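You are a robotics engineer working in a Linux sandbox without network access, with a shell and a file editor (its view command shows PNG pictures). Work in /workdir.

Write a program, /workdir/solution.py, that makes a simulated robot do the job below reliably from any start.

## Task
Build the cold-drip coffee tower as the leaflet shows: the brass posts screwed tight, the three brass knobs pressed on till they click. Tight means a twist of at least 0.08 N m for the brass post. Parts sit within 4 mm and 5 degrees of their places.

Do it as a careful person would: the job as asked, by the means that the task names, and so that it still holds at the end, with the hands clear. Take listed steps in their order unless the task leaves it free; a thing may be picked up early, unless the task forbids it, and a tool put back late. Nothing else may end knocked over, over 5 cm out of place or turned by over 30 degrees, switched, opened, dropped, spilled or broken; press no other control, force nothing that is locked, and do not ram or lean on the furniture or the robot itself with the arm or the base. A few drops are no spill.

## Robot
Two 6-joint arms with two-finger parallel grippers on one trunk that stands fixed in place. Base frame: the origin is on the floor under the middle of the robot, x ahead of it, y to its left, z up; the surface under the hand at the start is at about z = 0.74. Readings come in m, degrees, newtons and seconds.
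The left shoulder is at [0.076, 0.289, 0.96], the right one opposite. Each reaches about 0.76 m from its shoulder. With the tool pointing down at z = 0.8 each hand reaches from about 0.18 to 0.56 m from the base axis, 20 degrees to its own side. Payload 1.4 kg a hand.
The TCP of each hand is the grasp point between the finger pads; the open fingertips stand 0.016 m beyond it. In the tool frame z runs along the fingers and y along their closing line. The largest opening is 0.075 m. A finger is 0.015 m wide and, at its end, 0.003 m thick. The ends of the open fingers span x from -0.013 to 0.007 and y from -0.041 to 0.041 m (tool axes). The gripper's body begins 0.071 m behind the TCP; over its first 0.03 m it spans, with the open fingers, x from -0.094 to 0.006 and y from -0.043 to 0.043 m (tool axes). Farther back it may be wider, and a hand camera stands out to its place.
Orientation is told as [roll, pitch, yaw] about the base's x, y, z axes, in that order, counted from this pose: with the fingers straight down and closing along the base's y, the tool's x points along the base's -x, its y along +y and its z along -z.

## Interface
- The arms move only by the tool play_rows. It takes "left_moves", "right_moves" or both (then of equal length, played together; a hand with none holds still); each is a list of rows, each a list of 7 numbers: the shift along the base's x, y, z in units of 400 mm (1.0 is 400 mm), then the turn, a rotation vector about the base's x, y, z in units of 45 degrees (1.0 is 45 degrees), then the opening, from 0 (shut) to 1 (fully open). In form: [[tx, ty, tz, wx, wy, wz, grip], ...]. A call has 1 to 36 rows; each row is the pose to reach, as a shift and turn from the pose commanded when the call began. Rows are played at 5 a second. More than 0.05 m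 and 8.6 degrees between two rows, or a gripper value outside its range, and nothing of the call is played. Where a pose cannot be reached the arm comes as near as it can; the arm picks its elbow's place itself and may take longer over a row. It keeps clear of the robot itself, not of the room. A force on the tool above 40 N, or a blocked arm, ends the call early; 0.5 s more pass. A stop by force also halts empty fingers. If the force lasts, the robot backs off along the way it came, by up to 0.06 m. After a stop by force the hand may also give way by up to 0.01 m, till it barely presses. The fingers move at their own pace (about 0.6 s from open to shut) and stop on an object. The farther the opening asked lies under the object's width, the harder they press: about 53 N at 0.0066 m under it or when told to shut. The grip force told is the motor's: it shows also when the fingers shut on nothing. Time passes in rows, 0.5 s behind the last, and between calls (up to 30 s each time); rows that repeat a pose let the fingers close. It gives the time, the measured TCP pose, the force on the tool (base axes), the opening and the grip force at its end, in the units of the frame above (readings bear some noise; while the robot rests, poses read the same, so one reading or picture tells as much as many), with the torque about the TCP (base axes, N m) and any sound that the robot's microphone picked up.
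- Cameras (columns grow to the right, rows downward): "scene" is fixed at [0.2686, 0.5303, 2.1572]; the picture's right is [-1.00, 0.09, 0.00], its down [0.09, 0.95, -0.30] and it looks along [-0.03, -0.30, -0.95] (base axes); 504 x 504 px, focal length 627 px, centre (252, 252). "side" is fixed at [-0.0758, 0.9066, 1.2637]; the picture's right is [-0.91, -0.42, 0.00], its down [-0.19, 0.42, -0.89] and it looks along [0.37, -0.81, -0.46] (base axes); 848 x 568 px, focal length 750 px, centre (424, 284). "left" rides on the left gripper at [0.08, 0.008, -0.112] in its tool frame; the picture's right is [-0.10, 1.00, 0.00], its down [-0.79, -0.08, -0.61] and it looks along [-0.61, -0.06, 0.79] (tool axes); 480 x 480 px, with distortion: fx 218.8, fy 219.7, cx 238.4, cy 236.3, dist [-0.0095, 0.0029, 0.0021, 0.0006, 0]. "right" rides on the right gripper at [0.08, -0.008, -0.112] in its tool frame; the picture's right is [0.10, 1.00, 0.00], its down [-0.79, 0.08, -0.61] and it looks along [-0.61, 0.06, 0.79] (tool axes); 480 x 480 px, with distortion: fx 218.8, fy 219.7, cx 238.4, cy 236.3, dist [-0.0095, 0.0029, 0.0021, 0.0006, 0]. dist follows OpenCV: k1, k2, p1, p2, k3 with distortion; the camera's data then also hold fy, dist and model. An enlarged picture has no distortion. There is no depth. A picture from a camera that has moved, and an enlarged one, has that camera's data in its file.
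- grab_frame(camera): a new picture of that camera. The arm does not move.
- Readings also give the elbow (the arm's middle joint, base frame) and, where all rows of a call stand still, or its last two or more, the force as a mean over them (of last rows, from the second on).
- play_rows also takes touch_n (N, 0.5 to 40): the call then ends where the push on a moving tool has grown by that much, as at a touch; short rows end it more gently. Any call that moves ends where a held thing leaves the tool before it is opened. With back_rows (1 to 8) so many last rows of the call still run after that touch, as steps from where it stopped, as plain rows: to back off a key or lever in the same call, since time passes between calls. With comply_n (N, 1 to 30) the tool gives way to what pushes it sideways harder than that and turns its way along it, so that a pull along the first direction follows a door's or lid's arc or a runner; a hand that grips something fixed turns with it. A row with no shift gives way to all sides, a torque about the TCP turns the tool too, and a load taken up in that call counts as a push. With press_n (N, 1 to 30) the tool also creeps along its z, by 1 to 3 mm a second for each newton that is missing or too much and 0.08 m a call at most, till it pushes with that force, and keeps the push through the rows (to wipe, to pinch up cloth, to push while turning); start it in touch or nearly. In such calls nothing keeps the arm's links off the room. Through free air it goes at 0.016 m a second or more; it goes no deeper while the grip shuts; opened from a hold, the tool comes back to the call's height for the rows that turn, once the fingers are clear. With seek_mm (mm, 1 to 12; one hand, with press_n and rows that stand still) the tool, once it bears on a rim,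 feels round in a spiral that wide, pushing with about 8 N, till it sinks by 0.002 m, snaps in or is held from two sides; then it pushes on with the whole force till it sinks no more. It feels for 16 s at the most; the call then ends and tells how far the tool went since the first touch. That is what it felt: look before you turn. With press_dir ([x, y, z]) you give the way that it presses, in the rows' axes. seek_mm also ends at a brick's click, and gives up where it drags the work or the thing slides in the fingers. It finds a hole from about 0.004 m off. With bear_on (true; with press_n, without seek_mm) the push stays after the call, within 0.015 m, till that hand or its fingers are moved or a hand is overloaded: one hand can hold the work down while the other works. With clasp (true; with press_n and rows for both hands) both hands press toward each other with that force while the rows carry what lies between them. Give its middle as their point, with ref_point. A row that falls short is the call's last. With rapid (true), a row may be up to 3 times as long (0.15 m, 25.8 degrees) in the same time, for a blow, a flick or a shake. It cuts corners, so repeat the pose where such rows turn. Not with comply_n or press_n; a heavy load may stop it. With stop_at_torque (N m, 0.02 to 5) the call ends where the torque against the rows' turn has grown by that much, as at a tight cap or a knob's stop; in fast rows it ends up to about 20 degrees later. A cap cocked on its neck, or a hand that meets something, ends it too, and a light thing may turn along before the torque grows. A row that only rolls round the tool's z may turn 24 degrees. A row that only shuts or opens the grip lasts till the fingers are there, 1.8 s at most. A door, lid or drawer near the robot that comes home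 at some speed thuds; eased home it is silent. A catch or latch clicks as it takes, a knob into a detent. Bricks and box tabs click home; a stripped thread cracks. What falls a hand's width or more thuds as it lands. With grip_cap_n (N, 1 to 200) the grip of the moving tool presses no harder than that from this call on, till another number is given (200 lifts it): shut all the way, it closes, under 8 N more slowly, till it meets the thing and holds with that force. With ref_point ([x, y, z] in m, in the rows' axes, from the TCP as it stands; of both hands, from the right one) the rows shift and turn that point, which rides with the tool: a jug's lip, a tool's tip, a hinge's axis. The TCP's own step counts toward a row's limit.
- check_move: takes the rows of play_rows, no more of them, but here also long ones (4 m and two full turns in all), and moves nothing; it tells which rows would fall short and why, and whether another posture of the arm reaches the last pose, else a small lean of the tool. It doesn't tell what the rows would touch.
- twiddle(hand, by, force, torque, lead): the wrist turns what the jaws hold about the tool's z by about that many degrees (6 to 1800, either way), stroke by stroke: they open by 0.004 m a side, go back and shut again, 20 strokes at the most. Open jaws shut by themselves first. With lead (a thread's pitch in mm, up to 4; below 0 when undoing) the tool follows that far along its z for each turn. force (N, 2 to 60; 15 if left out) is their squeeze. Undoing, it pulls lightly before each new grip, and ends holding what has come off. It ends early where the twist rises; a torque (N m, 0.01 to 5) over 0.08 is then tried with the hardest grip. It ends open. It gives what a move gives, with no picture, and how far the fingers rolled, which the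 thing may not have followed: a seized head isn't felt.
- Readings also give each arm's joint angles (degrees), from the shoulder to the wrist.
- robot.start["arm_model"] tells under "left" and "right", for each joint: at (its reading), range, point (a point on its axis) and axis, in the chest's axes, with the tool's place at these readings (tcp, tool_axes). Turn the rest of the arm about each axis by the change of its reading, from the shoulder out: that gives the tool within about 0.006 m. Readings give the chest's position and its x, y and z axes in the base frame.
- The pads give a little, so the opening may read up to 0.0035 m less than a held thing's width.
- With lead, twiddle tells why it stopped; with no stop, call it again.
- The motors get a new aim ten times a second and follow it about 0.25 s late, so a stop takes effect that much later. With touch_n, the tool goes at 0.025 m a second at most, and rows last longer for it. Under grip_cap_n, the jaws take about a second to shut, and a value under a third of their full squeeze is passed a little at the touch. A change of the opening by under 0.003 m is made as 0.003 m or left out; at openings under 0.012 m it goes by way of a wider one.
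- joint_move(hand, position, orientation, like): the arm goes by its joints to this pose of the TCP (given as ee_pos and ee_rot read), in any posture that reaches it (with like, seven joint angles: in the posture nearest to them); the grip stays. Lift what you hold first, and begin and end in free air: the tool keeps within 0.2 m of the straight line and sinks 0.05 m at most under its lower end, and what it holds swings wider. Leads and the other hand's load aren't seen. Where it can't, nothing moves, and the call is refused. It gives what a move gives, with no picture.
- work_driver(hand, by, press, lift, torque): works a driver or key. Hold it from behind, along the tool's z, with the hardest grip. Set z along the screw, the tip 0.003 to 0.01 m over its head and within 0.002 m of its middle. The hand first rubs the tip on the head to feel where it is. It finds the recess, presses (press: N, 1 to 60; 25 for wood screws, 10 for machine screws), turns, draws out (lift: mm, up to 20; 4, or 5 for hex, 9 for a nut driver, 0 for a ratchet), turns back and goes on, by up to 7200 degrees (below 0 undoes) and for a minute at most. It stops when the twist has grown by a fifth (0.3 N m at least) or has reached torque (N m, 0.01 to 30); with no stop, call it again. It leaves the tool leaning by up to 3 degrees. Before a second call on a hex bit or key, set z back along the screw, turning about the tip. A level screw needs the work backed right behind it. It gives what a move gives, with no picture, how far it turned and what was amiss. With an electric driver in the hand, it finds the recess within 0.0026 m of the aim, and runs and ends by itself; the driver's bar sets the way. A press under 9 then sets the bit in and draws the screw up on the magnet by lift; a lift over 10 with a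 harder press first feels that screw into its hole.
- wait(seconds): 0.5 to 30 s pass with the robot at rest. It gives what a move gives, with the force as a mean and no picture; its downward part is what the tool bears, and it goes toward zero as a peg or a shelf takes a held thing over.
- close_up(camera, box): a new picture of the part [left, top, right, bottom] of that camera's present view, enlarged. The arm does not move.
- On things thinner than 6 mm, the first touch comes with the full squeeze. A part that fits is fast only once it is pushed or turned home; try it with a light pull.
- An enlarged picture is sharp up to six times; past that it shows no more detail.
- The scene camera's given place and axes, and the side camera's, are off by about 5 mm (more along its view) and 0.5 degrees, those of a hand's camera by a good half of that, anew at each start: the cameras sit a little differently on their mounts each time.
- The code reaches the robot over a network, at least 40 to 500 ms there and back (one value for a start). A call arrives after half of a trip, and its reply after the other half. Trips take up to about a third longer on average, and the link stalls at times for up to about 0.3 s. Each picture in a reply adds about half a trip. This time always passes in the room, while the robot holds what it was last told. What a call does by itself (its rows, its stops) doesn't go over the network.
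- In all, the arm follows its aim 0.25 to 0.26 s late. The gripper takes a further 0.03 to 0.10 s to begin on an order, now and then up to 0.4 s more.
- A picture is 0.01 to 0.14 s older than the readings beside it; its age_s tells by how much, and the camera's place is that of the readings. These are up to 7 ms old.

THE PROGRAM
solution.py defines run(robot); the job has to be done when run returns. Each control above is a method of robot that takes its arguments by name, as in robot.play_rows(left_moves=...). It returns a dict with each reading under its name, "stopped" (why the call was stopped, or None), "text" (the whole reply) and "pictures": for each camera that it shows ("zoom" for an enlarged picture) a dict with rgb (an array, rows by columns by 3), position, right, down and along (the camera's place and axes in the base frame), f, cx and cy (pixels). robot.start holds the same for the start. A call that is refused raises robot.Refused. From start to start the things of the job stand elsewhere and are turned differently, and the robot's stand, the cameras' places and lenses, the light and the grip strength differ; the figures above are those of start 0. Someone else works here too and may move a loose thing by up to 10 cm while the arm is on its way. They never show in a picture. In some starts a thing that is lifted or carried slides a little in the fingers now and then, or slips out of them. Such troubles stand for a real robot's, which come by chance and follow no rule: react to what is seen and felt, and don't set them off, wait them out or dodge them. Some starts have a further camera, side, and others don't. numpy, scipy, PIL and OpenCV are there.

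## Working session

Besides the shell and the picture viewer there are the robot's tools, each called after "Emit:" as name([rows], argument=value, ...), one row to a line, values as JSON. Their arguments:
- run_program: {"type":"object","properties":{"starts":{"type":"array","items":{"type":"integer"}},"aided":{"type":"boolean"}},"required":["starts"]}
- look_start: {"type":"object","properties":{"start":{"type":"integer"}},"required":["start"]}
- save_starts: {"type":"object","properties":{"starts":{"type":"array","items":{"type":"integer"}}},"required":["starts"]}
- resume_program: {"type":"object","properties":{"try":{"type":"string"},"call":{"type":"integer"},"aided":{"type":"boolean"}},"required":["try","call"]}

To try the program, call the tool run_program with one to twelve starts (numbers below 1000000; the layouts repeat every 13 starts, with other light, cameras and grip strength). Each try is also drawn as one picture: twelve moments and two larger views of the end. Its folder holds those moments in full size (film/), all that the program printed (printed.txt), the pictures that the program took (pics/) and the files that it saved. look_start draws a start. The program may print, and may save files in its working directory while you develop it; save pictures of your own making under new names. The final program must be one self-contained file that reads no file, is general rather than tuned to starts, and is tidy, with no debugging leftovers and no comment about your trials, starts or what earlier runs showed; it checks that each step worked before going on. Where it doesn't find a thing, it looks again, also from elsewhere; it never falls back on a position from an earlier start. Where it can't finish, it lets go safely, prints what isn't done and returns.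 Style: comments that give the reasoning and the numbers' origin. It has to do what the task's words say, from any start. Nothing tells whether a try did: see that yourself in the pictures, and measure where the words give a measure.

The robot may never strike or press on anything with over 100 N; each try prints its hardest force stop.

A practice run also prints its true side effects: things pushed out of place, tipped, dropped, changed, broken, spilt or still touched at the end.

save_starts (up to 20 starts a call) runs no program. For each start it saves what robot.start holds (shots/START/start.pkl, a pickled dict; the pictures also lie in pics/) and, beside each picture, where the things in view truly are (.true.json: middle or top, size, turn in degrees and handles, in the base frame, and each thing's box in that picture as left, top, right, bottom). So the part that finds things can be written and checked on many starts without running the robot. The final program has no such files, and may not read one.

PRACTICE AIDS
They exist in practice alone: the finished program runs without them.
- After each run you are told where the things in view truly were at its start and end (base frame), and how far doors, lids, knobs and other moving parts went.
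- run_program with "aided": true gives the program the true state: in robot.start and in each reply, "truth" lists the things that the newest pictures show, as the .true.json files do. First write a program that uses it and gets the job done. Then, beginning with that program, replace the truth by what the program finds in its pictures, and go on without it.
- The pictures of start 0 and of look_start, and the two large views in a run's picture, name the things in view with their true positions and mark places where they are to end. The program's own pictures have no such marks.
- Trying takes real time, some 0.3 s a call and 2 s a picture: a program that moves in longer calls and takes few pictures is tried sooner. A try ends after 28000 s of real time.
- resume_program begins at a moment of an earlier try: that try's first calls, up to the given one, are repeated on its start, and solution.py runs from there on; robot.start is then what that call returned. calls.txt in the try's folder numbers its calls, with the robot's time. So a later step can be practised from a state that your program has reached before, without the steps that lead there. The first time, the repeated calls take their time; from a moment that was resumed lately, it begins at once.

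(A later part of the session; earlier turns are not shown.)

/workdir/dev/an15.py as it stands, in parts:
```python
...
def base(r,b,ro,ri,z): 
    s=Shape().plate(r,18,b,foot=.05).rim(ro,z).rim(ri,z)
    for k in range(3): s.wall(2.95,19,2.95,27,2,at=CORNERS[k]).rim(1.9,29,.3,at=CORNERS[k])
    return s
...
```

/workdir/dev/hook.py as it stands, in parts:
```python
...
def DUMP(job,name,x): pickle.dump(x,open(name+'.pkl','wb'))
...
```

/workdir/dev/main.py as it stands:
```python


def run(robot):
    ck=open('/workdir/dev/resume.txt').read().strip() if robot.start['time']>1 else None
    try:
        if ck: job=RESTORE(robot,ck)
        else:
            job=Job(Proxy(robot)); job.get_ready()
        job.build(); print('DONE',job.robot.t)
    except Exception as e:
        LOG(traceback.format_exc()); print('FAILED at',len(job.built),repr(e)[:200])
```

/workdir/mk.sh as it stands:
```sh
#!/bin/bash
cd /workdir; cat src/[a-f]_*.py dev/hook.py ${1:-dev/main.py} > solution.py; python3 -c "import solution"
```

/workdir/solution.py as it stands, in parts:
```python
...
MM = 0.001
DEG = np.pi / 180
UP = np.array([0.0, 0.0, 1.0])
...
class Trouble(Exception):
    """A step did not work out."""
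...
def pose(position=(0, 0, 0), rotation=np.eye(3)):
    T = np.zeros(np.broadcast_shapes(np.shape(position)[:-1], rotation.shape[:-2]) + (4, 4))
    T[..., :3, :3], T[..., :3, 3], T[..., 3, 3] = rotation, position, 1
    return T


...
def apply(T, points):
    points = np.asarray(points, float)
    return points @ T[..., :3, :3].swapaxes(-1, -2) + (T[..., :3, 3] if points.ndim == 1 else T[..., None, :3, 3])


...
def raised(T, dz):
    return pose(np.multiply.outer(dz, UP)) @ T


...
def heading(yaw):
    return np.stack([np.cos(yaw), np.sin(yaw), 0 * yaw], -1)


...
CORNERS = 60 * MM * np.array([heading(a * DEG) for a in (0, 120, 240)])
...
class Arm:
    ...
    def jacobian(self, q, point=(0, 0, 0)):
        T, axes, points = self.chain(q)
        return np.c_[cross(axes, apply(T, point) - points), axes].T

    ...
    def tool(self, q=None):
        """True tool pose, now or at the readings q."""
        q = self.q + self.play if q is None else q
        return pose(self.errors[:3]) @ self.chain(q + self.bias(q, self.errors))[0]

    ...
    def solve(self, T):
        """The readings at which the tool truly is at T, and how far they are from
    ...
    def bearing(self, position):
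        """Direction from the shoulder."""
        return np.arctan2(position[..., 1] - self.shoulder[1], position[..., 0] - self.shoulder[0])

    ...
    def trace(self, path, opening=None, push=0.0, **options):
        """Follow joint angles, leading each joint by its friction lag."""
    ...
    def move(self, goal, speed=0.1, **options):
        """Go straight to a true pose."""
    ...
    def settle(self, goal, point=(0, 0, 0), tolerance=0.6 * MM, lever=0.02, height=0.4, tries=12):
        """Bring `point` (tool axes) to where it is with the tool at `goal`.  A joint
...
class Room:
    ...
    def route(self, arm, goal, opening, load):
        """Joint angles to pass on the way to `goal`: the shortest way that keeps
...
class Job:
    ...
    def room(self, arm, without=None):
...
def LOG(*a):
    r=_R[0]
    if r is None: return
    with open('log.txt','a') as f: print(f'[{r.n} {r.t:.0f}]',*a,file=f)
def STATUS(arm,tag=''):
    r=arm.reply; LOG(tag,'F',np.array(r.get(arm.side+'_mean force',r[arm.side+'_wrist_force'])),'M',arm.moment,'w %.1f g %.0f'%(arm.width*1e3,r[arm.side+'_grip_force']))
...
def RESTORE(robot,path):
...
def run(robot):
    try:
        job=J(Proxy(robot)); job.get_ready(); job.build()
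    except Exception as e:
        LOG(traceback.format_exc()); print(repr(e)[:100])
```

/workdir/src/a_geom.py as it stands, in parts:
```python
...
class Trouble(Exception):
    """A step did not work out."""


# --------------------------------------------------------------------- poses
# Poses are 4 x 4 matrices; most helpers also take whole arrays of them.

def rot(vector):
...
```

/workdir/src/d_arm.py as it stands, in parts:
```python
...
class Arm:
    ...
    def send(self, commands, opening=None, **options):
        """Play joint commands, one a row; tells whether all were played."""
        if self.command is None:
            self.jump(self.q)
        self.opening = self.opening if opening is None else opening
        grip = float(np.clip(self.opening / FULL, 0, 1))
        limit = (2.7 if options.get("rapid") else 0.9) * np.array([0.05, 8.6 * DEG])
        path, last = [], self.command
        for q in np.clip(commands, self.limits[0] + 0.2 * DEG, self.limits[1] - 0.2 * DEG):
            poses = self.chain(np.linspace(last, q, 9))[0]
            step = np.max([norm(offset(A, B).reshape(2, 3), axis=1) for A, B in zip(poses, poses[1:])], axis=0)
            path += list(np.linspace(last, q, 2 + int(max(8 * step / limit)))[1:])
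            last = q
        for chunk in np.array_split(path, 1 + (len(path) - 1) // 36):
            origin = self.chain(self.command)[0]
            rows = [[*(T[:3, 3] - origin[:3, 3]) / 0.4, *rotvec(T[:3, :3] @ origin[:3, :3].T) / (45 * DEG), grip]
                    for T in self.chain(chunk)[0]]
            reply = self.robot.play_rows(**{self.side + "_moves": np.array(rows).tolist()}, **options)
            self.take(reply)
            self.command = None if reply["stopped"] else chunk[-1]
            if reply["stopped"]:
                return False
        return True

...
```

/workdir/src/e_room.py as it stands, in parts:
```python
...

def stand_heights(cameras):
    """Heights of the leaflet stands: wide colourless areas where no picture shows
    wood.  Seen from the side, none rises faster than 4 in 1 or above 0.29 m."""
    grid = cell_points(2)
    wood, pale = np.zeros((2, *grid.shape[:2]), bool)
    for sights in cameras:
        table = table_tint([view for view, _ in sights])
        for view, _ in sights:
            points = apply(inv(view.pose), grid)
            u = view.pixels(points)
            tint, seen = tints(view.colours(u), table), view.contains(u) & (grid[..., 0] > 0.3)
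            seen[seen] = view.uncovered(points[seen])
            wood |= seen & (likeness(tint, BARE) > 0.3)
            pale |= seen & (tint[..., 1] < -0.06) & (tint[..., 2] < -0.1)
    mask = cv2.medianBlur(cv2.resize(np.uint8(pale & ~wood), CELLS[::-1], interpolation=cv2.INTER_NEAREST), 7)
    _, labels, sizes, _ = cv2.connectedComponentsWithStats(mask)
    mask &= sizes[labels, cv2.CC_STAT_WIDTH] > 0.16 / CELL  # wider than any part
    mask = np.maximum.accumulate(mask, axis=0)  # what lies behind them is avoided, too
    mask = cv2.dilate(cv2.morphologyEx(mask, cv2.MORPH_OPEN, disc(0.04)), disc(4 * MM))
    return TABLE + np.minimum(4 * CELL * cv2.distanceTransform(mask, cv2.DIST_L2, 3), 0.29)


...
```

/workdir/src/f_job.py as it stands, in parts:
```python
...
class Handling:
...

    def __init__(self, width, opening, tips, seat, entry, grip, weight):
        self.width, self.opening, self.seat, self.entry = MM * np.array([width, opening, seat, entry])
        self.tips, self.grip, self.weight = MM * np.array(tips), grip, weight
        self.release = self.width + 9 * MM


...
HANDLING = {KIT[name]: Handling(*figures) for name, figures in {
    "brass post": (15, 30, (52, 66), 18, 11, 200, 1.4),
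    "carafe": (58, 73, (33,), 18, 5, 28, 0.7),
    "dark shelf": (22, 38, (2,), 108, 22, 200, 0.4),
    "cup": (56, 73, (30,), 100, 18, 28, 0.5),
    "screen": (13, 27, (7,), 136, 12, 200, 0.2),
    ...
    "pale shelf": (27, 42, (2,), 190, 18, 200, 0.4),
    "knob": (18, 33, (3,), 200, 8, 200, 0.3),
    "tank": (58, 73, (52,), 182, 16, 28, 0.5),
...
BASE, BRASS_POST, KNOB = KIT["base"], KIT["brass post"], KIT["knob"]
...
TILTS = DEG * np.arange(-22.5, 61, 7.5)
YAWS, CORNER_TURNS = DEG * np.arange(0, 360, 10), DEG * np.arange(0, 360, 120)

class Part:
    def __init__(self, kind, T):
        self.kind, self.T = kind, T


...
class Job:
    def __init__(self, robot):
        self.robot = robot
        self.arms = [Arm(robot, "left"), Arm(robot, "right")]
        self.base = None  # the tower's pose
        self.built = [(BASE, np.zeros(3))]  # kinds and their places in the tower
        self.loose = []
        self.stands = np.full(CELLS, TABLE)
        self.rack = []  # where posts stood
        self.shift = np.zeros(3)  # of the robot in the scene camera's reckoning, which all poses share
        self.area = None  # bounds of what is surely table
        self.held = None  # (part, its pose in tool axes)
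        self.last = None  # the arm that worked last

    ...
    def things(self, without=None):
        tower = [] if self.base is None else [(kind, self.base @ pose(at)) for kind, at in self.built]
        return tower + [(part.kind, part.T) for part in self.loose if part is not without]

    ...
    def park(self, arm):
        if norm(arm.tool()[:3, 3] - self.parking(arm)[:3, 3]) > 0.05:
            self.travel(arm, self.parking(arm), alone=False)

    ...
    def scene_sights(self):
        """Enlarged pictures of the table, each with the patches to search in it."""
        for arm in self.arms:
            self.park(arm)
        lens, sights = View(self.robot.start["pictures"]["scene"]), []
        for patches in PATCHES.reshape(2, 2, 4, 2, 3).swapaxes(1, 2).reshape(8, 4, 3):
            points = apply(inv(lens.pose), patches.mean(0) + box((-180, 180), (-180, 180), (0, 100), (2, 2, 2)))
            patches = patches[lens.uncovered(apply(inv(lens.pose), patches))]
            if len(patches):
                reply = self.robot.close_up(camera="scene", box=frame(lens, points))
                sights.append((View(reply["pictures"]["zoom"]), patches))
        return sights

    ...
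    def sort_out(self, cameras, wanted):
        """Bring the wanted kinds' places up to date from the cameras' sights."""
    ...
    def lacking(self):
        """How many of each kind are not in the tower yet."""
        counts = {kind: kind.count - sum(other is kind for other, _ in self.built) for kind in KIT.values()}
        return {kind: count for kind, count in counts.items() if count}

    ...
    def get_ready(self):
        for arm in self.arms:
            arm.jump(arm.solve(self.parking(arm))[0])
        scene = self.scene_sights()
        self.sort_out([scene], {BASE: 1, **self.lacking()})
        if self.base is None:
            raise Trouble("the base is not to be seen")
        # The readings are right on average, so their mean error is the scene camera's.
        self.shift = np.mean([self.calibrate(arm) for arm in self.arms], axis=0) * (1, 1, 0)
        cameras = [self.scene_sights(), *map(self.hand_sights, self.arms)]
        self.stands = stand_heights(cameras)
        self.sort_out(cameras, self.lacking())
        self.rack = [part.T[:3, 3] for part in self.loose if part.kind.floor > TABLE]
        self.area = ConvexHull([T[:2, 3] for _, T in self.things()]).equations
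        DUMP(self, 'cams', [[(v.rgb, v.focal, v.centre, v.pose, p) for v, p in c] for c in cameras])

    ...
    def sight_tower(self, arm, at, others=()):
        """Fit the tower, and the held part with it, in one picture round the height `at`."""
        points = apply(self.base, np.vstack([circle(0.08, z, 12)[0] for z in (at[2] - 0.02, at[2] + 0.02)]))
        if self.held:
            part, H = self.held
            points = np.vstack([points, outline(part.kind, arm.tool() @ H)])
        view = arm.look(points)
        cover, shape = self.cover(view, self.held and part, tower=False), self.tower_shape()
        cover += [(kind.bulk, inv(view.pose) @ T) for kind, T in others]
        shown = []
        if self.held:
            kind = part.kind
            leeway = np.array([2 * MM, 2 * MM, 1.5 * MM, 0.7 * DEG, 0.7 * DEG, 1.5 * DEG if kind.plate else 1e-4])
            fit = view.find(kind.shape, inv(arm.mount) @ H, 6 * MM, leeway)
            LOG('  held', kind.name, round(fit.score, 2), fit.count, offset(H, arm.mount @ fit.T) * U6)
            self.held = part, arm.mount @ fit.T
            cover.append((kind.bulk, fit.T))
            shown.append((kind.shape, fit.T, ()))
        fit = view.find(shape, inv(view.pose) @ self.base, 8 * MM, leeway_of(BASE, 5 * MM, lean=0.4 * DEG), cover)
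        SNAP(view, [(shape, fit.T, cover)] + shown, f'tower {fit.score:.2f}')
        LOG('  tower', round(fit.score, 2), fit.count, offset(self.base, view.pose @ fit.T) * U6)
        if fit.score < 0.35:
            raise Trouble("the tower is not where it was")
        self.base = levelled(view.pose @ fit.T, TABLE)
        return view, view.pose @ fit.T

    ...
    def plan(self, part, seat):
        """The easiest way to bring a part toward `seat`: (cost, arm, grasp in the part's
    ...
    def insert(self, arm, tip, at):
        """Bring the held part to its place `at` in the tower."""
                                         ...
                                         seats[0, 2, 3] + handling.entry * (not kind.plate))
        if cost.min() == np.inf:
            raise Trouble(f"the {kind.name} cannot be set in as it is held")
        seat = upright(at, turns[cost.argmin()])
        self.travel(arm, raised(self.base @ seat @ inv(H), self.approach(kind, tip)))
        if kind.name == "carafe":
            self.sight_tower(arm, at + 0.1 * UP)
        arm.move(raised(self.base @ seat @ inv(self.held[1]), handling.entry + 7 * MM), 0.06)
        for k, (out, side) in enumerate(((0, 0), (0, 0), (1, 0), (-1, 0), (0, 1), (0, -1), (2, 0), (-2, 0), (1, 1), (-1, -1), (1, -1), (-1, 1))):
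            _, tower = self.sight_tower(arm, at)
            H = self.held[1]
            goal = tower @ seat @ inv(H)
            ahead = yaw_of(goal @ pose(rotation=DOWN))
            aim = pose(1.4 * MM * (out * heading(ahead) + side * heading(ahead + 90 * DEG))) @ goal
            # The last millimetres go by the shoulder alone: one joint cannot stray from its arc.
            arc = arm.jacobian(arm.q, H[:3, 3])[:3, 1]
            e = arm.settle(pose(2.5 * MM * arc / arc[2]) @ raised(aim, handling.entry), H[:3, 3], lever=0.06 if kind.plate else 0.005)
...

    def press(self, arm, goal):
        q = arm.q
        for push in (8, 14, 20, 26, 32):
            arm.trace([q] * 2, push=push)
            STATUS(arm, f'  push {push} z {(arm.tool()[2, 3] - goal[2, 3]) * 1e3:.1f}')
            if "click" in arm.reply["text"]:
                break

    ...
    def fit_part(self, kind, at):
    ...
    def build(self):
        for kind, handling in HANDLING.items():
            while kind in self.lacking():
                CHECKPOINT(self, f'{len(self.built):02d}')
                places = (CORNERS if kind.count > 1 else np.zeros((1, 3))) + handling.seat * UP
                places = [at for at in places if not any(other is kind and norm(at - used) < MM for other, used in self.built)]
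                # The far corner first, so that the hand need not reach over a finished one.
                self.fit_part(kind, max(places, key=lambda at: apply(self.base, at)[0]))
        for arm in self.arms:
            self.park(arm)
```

View /workdir/pics/a.png

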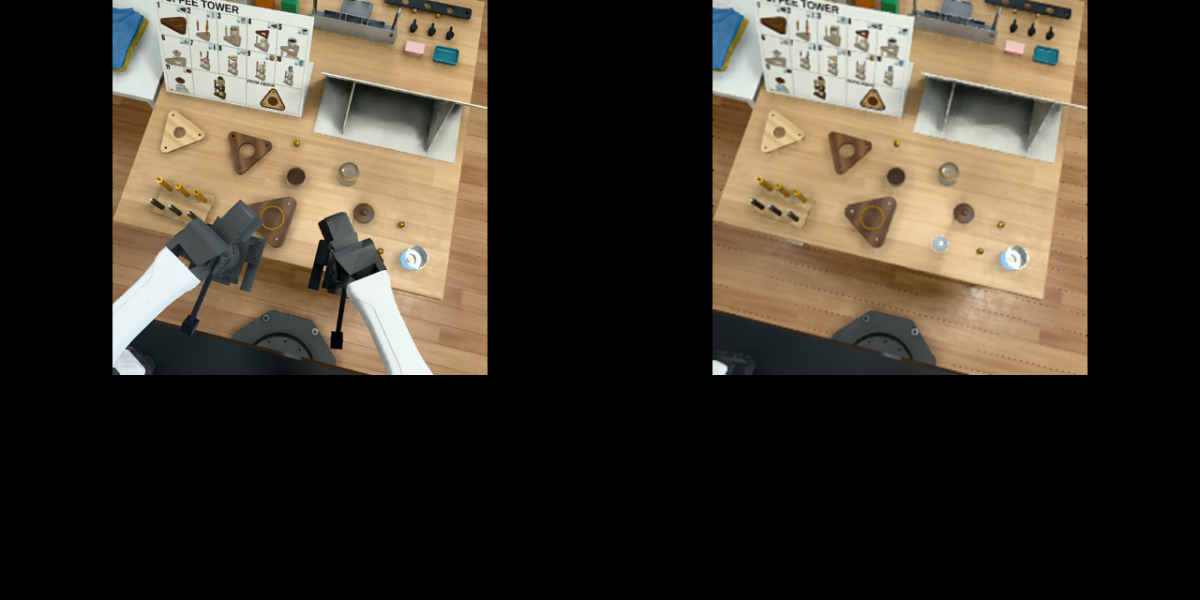

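```bash
cd /workdir; python3 - <<'E'
import re
p='src/e_room.py'; s=open(p).read()
s=s.replace('''def stand_heights(cameras):
    """Heights of the leaflet stands: wide colourless areas where no picture shows
    wood.  Seen from the side, none rises faster than 4 in 1 or above 0.29 m."""''','''def stand_heights(cameras, places):
    """Heights of the leaflet stands: wide colourless areas behind the parts' places
    where no picture shows wood.  None rises faster than 4 in 1 or above 0.29 m."""''')
s=s.replace('''    mask = cv2.medianBlur(''','''    for x, y, _ in places:
        pale &= (grid[..., 0] > x) | (abs(grid[..., 1] - y) > 0.12)
    mask = cv2.medianBlur(''')
open(p,'w').write(s)
p='src/f_job.py'; s=open(p).read()
s=s.replace('''        self.stands = stand_heights(cameras)
        self.sort_out(cameras, self.lacking())
''','''        self.sort_out(cameras, self.lacking())
        self.stands = stand_heights(cameras, [T[:3, 3] for _, T in self.things()])
''')
a=s.index("        for k, (out, side) in enumerate(((0, 0), (0, 0)"); b=s.index("    def press(self")
s=s[:a]+'''        for out, side in SEARCH:
            _, tower = self.sight_tower(arm, at)
            H = self.held[1]
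            goal = tower @ seat @ inv(H)
            ahead = arm.bearing(goal[:3, 3])
            if self.lower(arm, pose(out * heading(ahead) + side * heading(ahead + 90 * DEG)) @ goal):
                return goal
            arm.move(raised(goal, handling.entry + 5 * MM), 0.04)
        raise Trouble(f"the {kind.name} does not go in")

    def lower(self, arm, goal):
        """One go at bringing the held part down to its seat.  The push stays at a few
        newtons: more would bend the wrist aside, drag the tower or turn the part in the pads."""
        part, H = self.held
        kind, handling, foot = part.kind, HANDLING[part.kind], H[:3, 3]

        def over():
            return apply(arm.tool(), foot) - apply(goal, foot)
        # It enters by the shoulder alone: one joint cannot stray from its arc.
        arc = arm.jacobian(arm.q, foot)[:3, 1]
        e = arm.settle(pose(3 * MM * arc / arc[2]) @ raised(goal, handling.entry), foot, lever=0.06 if kind.plate else 0.005, tries=8)
        before = over()
        turn = (handling.entry - 8 * MM - over()[2]) / arc[2]
        arm.trace(arm.q + np.outer((0.3, 0.55, 0.8, 1), turn * np.eye(6)[1]))
        LOG(f'  settle {e * 1e3:.1f} land', (before - arc / arc[2] * (before[2] - handling.entry)) * 1e3, 'dip', over() * 1e3)
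        while over()[2] > handling.rest + 1.5 * MM:
            here = over()
            entered = here[2] < handling.entry - 3 * MM
            arm.move(raised(pose(here * (1, 1, 0)) @ goal, max(here[2] - (8 if entered else 4) * MM, handling.rest - 2 * MM)), 0.015)
            step = over() - here
            STATUS(arm, f'   down {over() * 1e3}')
            if step[2] > -1.2 * MM or (not entered and norm(step[:2]) > 3 * MM):
                break
        return over()[2] < min(handling.rest + 3 * MM, handling.entry - 2.5 * MM)

'''+s[b:]
s=s.replace('''    def __init__(self, width, opening, tips, seat, entry, grip, weight):
        self.width, self.opening, self.seat, self.entry = MM * np.array([width, opening, seat, entry])''','''    def __init__(self, width, opening, tips, seat, entry, grip, weight, rest=0):
        self.width, self.opening, self.seat, self.entry, self.rest = MM * np.array([width, opening, seat, entry, rest])''')
s=s.replace('18, 11, 200, 1.4),','18, 11, 200, 1.4, 4),').replace('200, 8, 200, 0.3),','200, 8, 200, 0.3, 3),')
s=s.replace('''YAWS, CORNER_TURNS =''','''# Aims (outward, aside) for one go after the other.  A part that lands short slides outward and in.
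SEARCH = MM * np.array([(-0.6, 0), (-0.6, 0), (-2.2, 0), (1, 0), (-1, 1.3), (-1, -1.3), (-3.5, 0), (2.5, 0),
                        (1, 1.3), (1, -1.3), (-2.5, 1.3), (-2.5, -1.3)])
YAWS, CORNER_TURNS =''')
s=s.replace("leeway = np.array([2 * MM, 2 * MM, 1.5 * MM, 0.7 * DEG, 0.7 * DEG,","leeway = np.array([2 * MM, 2 * MM, 1.5 * MM, 1.5 * DEG, 1.5 * DEG,")
open(p,'w').write(s)
E
./mk.sh; cat > dev/an23.py <<'E'
import sys; sys.path.insert(0,'/workdir')
from solution import *
import glob,cProfile,pstats,resource
job=RESTORE(None,glob.glob('/workdir/runs/014_start4/ck01*')[0])
part=[p for p in job.loose if p.kind is BRASS_POST][0]
cProfile.run('job.plan(part,job.base@pose(CORNERS[0]+18*MM*UP))','/tmp/p'); pstats.Stats('/tmp/p').sort_stats('tottime').print_stats(8)
print(resource.getrusage(0).ru_maxrss/1e3, job.arms[0].limits/DEG)
E
python3 dev/an23.py | tail -18 | cut -c1-150
```

```text
         343137 function calls in 0.568 seconds

   Ordered by: internal time
   List reduced from 174 to 8 due to restriction <8>

   ncalls  tottime  percall  cumtime  percall filename:lineno(function)
       16    0.074    0.005    0.074    0.005 {dilate}
      188    0.036    0.000    0.084    0.000 /workdir/solution.py:936(gap)
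     2112    0.032    0.000    0.032    0.000 {method 'reduce' of 'numpy.ufunc' objects}
      474    0.029    0.000    0.161    0.000 /workdir/solution.py:629(linkage)
     3558    0.025    0.000    0.027    0.000 /workdir/solution.py:45(apply)
     3232    0.024    0.000    0.071    0.000 /workdir/solution.py:24(rot)


173.496 [[-148.  -88.    2.  -88.    2. -118.]
 [ 173.  118.  175.   88.  178.  118.]]
```

```bash
cd /workdir; sed -n '102,116p' runs/014_start4/calls.txt; cat > dev/an23.py <<'E'
import sys; sys.path.insert(0,'/workdir')
from solution import *
import glob,cProfile,pstats,resource
job=RESTORE(None,glob.glob('/workdir/runs/014_start4/ck01*')[0])
parts=[p for p in job.loose if p.kind is BRASS_POST]
at=max(CORNERS+18*MM*UP,key=lambda at: apply(job.base, at)[0])
for part in parts:
    t=time.time(); cost,arm,grasp,tip,spot=job.plan(part,job.base@pose(at)); print(cost,arm.side,time.time()-t)
    t=time.time(); way,g=job.room(arm).route(arm,arm.solve(raised(part.T@grasp,.061))[0],.075,np.zeros((0,3))); print(time.time()-t,g,np.array([arm.q]+way)/DEG)
E
python3 dev/an23.py | tail -18 | cut -c1-150
```

```text
102 158.4 s close_up
103 158.6 s close_up
104 164.9 s play_rows
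105 188.0 s play_rows
106 192.9 s play_rows
107 193.0 s close_up
108 194.1 s play_rows
109 195.9 s play_rows
110 196.8 s play_rows
111 198.1 s play_rows
112 200.2 s play_rows
113 203.9 s play_rows
114 205.3 s play_rows
115 205.5 s close_up
116 206.8 s play_rows
0.1779281034455309 right 0.45440101623535156
0.24453234672546387 0.03 [[-86.61  -4.55 106.47  76.44  87.21 -10.1 ]
 [-86.61  -4.55 106.47  76.44  87.21 -10.1 ]
 [ 49.54  31.57  68.68  54.93  83.43 -12.95]
 [ 49.37  45.19  59.82  50.08  83.36 -13.1 ]]
0.42985133388678415 left 0.3676645755767822
0.17622661590576172 0.03 [[-76.71  -5.34 107.85  83.61  91.41   3.6 ]
 [-76.71  -5.34 107.85  83.61  91.41   3.6 ]
 [ 13.43  14.61 102.15  39.57  82.7  -14.63]
 [ 13.43  16.36 106.98  32.98  82.7  -14.63]]
0.43062534115944595 right 0.3670029640197754
0.22540545463562012 0.03 [[-86.61  -4.55 106.47  76.44  87.21 -10.1 ]
 [-86.61  -4.55 106.47  76.44  87.21 -10.1 ]
 [ 49.75  37.49  61.07  50.19  77.48 -21.  ]
 [ 49.73  52.45  48.64  47.56  77.47 -21.02]]
```

```bash
cd /workdir; python3 - <<'E'
p='src/f_job.py'; s=open(p).read()
s=s.replace('''                self.park(arm)
                self.sort_out([self.scene_sights(), *map(self.hand_sights, self.arms)], self.lacking())
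                raise Trouble(f"the {kind.name} is not where it was")''','''                raise Lost(f"the {kind.name} is not where it was")''')
s=s.replace('''                self.fit_part(kind, max(places, key=lambda at: apply(self.base, at)[0]))
''','''                try:
                    self.fit_part(kind, max(places, key=lambda at: apply(self.base, at)[0]))
                except Lost as trouble:
                    LOG('!! LOST', trouble)
                    self.setbacks += 1
                    if self.setbacks > 4:
                        raise
                    self.held = None
                    for arm in self.arms:
                        arm.load = 0.0
                    cameras = [self.scene_sights(), *map(self.hand_sights, self.arms)]
                    DUMP(self, f'cams{self.robot.n}', [[(v.rgb, v.focal, v.centre, v.pose, p) for v, p in c] for c in cameras])
                    self.sort_out(cameras, self.lacking())
''')
s=s.replace('''        self.last = None  #''','''        self.setbacks = 0
        self.last = None  #''')
open(p,'w').write(s)
p='src/a_geom.py'; s=open(p).read()
s=s.replace('''    """A step did not work out."""
''','''    """A step did not work out."""


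class Lost(Trouble):
    """A part is not where it should be."""
''')
open(p,'w').write(s)
p='src/d_arm.py'; s=open(p).read()
s=s.replace('''            if reply["stopped"]:
                return False
''','''            if reply["stopped"] and "left the tool" in reply["stopped"]:
                raise Lost(f"the {self.side} hand has lost what it held")
            if reply["stopped"]:
                return False
''')
open(p,'w').write(s)
E
./mk.sh
```

```text
(no output)
```

Emit:
run_program(starts=[4,6,8,10])

```text
start 4: the program ran to its end; ended at 1240 s after 685 calls; force stops 0; side effects: none; picture: runs/016_start4/film.png
truly, at the start (base frame, m): tower base middle [0.41, -0.037, 0.754], turned 9.0 degrees; black post middle [0.385, 0.211, 0.799], turned -113.0 degrees; black post middle [0.365, 0.163, 0.799], turned -113.0 degrees; black post middle [0.345, 0.115, 0.799], turned -113.0 degrees; dark shelf middle [0.605, 0.134, 0.745], turned -74.0 degrees; pale shelf middle [0.598, 0.325, 0.745], turned 95.0 degrees; glass carafe middle [0.579, -0.439, 0.774], turned 22.0 degrees; grounds cup middle [0.484, -0.19, 0.764], turned -79.0 degrees; drip screen middle [0.612, -0.166, 0.75], turned 146.0 degrees; blue water tank middle [0.544, -0.289, 0.779], turned -135.0 degrees; tank lid middle [0.425, -0.291, 0.755], turned -19.0 degrees; brass post middle [0.437, 0.189, 0.81], turned -113.0 degrees; brass knob middle [0.586, -0.027, 0.75], turned 61.0 degrees; brass post middle [0.417, 0.141, 0.81], turned -113.0 degrees; brass knob middle [0.452, -0.436, 0.75], turned 18.0 degrees; brass post middle [0.397, 0.093, 0.81], turned -113.0 degrees
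truly, at the end (base frame, m): tower base middle [0.408, -0.038, 0.754], turned 10.0 degrees; black post middle [0.365, -0.091, 0.903], turned -141.0 degrees; black post middle [0.4, 0.006, 0.903], turned -152.0 degrees; black post middle [0.467, -0.073, 0.903], turned -175.0 degrees; dark shelf middle [0.424, -0.058, 0.853], turned -110.0 degrees; pale shelf middle [0.408, -0.039, 0.935], turned 10.0 degrees; glass carafe middle [0.41, -0.054, 0.792], turned 74.0 degrees; grounds cup middle [0.41, -0.051, 0.864], turned -49.0 degrees; drip screen middle [0.411, -0.051, 0.887], turned 165.0 degrees; blue water tank middle [0.41, -0.055, 0.961], turned -104.0 degrees; tank lid middle [0.412, -0.055, 1.008], turned 11.0 degrees; brass post middle [0.364, -0.091, 0.814], turned -143.0 degrees; brass knob middle [0.365, -0.091, 0.95], turned 62.0 degrees; brass post middle [0.401, 0.007, 0.814], turned -133.0 degrees; brass knob middle [0.4, 0.006, 0.95], turned 77.0 degrees; brass post middle [0.467, -0.074, 0.814], turned -143.0 degrees
DONE 1239.4

start 6: the program ran to its end; ended at 1230 s after 646 calls; force stops 2, the hardest at 60 N; side effects: none; picture: runs/016_start6/film.png
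truly, at the start (base frame, m): tower base middle [0.375, -0.078, 0.754], turned 131.0 degrees; black post middle [0.267, 0.24, 0.799], turned -89.0 degrees; black post middle [0.268, 0.188, 0.799], turned -89.0 degrees; black post middle [0.27, 0.136, 0.799], turned -89.0 degrees; dark shelf middle [0.429, 0.194, 0.745], turned -84.0 degrees; pale shelf middle [0.479, 0.362, 0.745], turned 4.0 degrees; glass carafe middle [0.553, -0.186, 0.774], turned -82.0 degrees; grounds cup middle [0.519, -0.29, 0.764], turned 40.0 degrees; drip screen middle [0.526, -0.008, 0.75], turned -154.0 degrees; blue water tank middle [0.457, -0.414, 0.779], turned -23.0 degrees; tank lid middle [0.325, -0.329, 0.755], turned -68.0 degrees; brass post middle [0.323, 0.241, 0.81], turned -89.0 degrees; brass knob middle [0.403, 0.071, 0.75], turned -85.0 degrees; brass post middle [0.324, 0.189, 0.81], turned -89.0 degrees; brass knob middle [0.435, -0.305, 0.75], turned -13.0 degrees; brass post middle [0.326, 0.137, 0.81], turned -89.0 degrees
truly, at the end (base frame, m): tower base middle [0.375, -0.078, 0.754], turned 130.0 degrees; black post middle [0.341, -0.107, 0.903], turned -139.0 degrees; black post middle [0.377, -0.01, 0.903], turned -106.0 degrees; black post middle [0.443, -0.09, 0.903], turned -137.0 degrees; dark shelf middle [0.4, -0.074, 0.853], turned -110.0 degrees; pale shelf middle [0.401, -0.074, 0.935], turned -110.0 degrees; glass carafe middle [0.385, -0.069, 0.792], turned -62.0 degrees; grounds cup middle [0.386, -0.07, 0.864], turned 84.0 degrees; drip screen middle [0.386, -0.071, 0.887], turned -173.0 degrees; blue water tank middle [0.387, -0.069, 0.961], turned 27.0 degrees; tank lid middle [0.387, -0.068, 1.008], turned -1.0 degrees; brass post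 middle [0.376, -0.009, 0.814], turned -130.0 degrees; brass knob middle [0.377, -0.01, 0.95], turned -92.0 degrees; brass post middle [0.34, -0.107, 0.814], turned -148.0 degrees; brass knob middle [0.443, -0.09, 0.95], turned 19.0 degrees; brass post middle [0.443, -0.089, 0.814], turned -149.0 degrees
DONE 1229.6

start 8: the program ran to its end; ended at 603 s after 318 calls; force stops 0; side effects: none; picture: runs/016_start8/film.png
truly, at the start (base frame, m): tower base middle [0.481, -0.019, 0.754], turned 4.0 degrees; black post middle [0.413, 0.307, 0.799], turned -81.0 degrees; black post middle [0.421, 0.255, 0.799], turned -81.0 degrees; black post middle [0.43, 0.204, 0.799], turned -81.0 degrees; dark shelf middle [0.609, 0.153, 0.745], turned -69.0 degrees; pale shelf middle [0.617, 0.375, 0.745], turned -116.0 degrees; glass carafe middle [0.652, -0.103, 0.774], turned -76.0 degrees; grounds cup middle [0.419, -0.228, 0.764], turned 70.0 degrees; drip screen middle [0.557, -0.163, 0.75], turned 172.0 degrees; blue water tank middle [0.641, -0.33, 0.779], turned -12.0 degrees; tank lid middle [0.575, -0.238, 0.755], turned -174.0 degrees; brass post middle [0.469, 0.315, 0.81], turned -81.0 degrees; brass knob middle [0.417, 0.133, 0.75], turned 173.0 degrees; brass post middle [0.477, 0.264, 0.81], turned -81.0 degrees; brass knob middle [0.452, -0.141, 0.75], turned -157.0 degrees; brass post middle [0.485, 0.213, 0.81], turned -81.0 degrees
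truly, at the end (base frame, m): tower base middle [0.485, -0.016, 0.754], turned -1.0 degrees; black post middle [0.413, 0.307, 0.799], turned -81.0 degrees; black post middle [0.421, 0.255, 0.799], turned -81.0 degrees; black post middle [0.43, 0.204, 0.799], turned -81.0 degrees; dark shelf middle [0.609, 0.153, 0.745], turned -69.0 degrees; pale shelf middle [0.617, 0.375, 0.745], turned -116.0 degrees; glass carafe middle [0.652, -0.103, 0.774], turned -76.0 degrees; grounds cup middle [0.419, -0.228, 0.764], turned 70.0 degrees; drip screen middle [0.557, -0.163, 0.75], turned 172.0 degrees; blue water tank middle [0.641, -0.33, 0.779], turned -12.0 degrees; tank lid middle [0.575, -0.238, 0.755], turned -174.0 degrees; brass post middle [0.536, -0.062, 0.814], turned -132.0 degrees; brass knob middle [0.417, 0.133, 0.75], turned 173.0 degrees; brass post middle [0.486, 0.029, 0.814], turned -113.0 degrees; brass knob middle [0.452, -0.141, 0.75], turned -157.0 degrees; brass post middle [0.485, 0.213, 0.81], turned -81.0 degrees
FAILED at 2 Trouble('the left hand cannot reach [0.48 0.02 0.91]')

start 10: the program ran to its end; ended at 396 s after 267 calls; force stops 0; side effects: none; picture: runs/016_start10/film.png
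truly, at the start (base frame, m): tower base middle [0.489, 0.122, 0.754], turned -5.0 degrees; black post middle [0.446, 0.414, 0.799], turned -95.0 degrees; black post middle [0.441, 0.362, 0.799], turned -95.0 degrees; black post middle [0.436, 0.311, 0.799], turned -95.0 degrees; dark shelf middle [0.673, 0.218, 0.745], turned -153.0 degrees; pale shelf middle [0.659, 0.444, 0.745], turned 66.0 degrees; glass carafe middle [0.657, -0.07, 0.774], turned -90.0 degrees; grounds cup middle [0.613, 0.07, 0.764], turned 175.0 degrees; drip screen middle [0.463, -0.091, 0.75], turned 166.0 degrees; blue water tank middle [0.464, -0.283, 0.779], turned -40.0 degrees; tank lid middle [0.562, -0.137, 0.755], turned 156.0 degrees; brass post middle [0.502, 0.409, 0.81], turned -95.0 degrees; brass knob middle [0.554, -0.244, 0.75], turned 20.0 degrees; brass post middle [0.497, 0.357, 0.81], turned -95.0 degrees; brass knob middle [0.468, -0.2, 0.75], turned -42.0 degrees; brass post middle [0.492, 0.305, 0.81], turned -95.0 degrees
truly, at the end (base frame, m): tower base middle [0.49, 0.123, 0.754], turned -6.0 degrees; black post middle [0.446, 0.414, 0.799], turned -95.0 degrees; black post middle [0.441, 0.362, 0.799], turned -95.0 degrees; black post middle [0.436, 0.31, 0.799], turned -95.0 degrees; dark shelf middle [0.673, 0.218, 0.745], turned -153.0 degrees; pale shelf middle [0.659, 0.444, 0.745], turned 66.0 degrees; glass carafe middle [0.657, -0.07, 0.774], turned -90.0 degrees; grounds cup middle [0.613, 0.07, 0.764], turned 175.0 degrees; drip screen middle [0.463, -0.091, 0.75], turned 166.0 degrees; blue water tank middle [0.464, -0.283, 0.779], turned -40.0 degrees; tank lid middle [0.562, -0.137, 0.755], turned 156.0 degrees; brass post middle [0.537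, 0.073, 0.814], turned -101.0 degrees; brass knob middle [0.554, -0.244, 0.75], turned 20.0 degrees; brass post middle [0.497, 0.357, 0.81], turned -95.0 degrees; brass knob middle [0.468, -0.2, 0.75], turned -42.0 degrees; brass post middle [0.492, 0.305, 0.81], turned -95.0 degrees
FAILED at 1 Trouble('the left hand cannot reach [0.54 0.08 0.9 ]')
```

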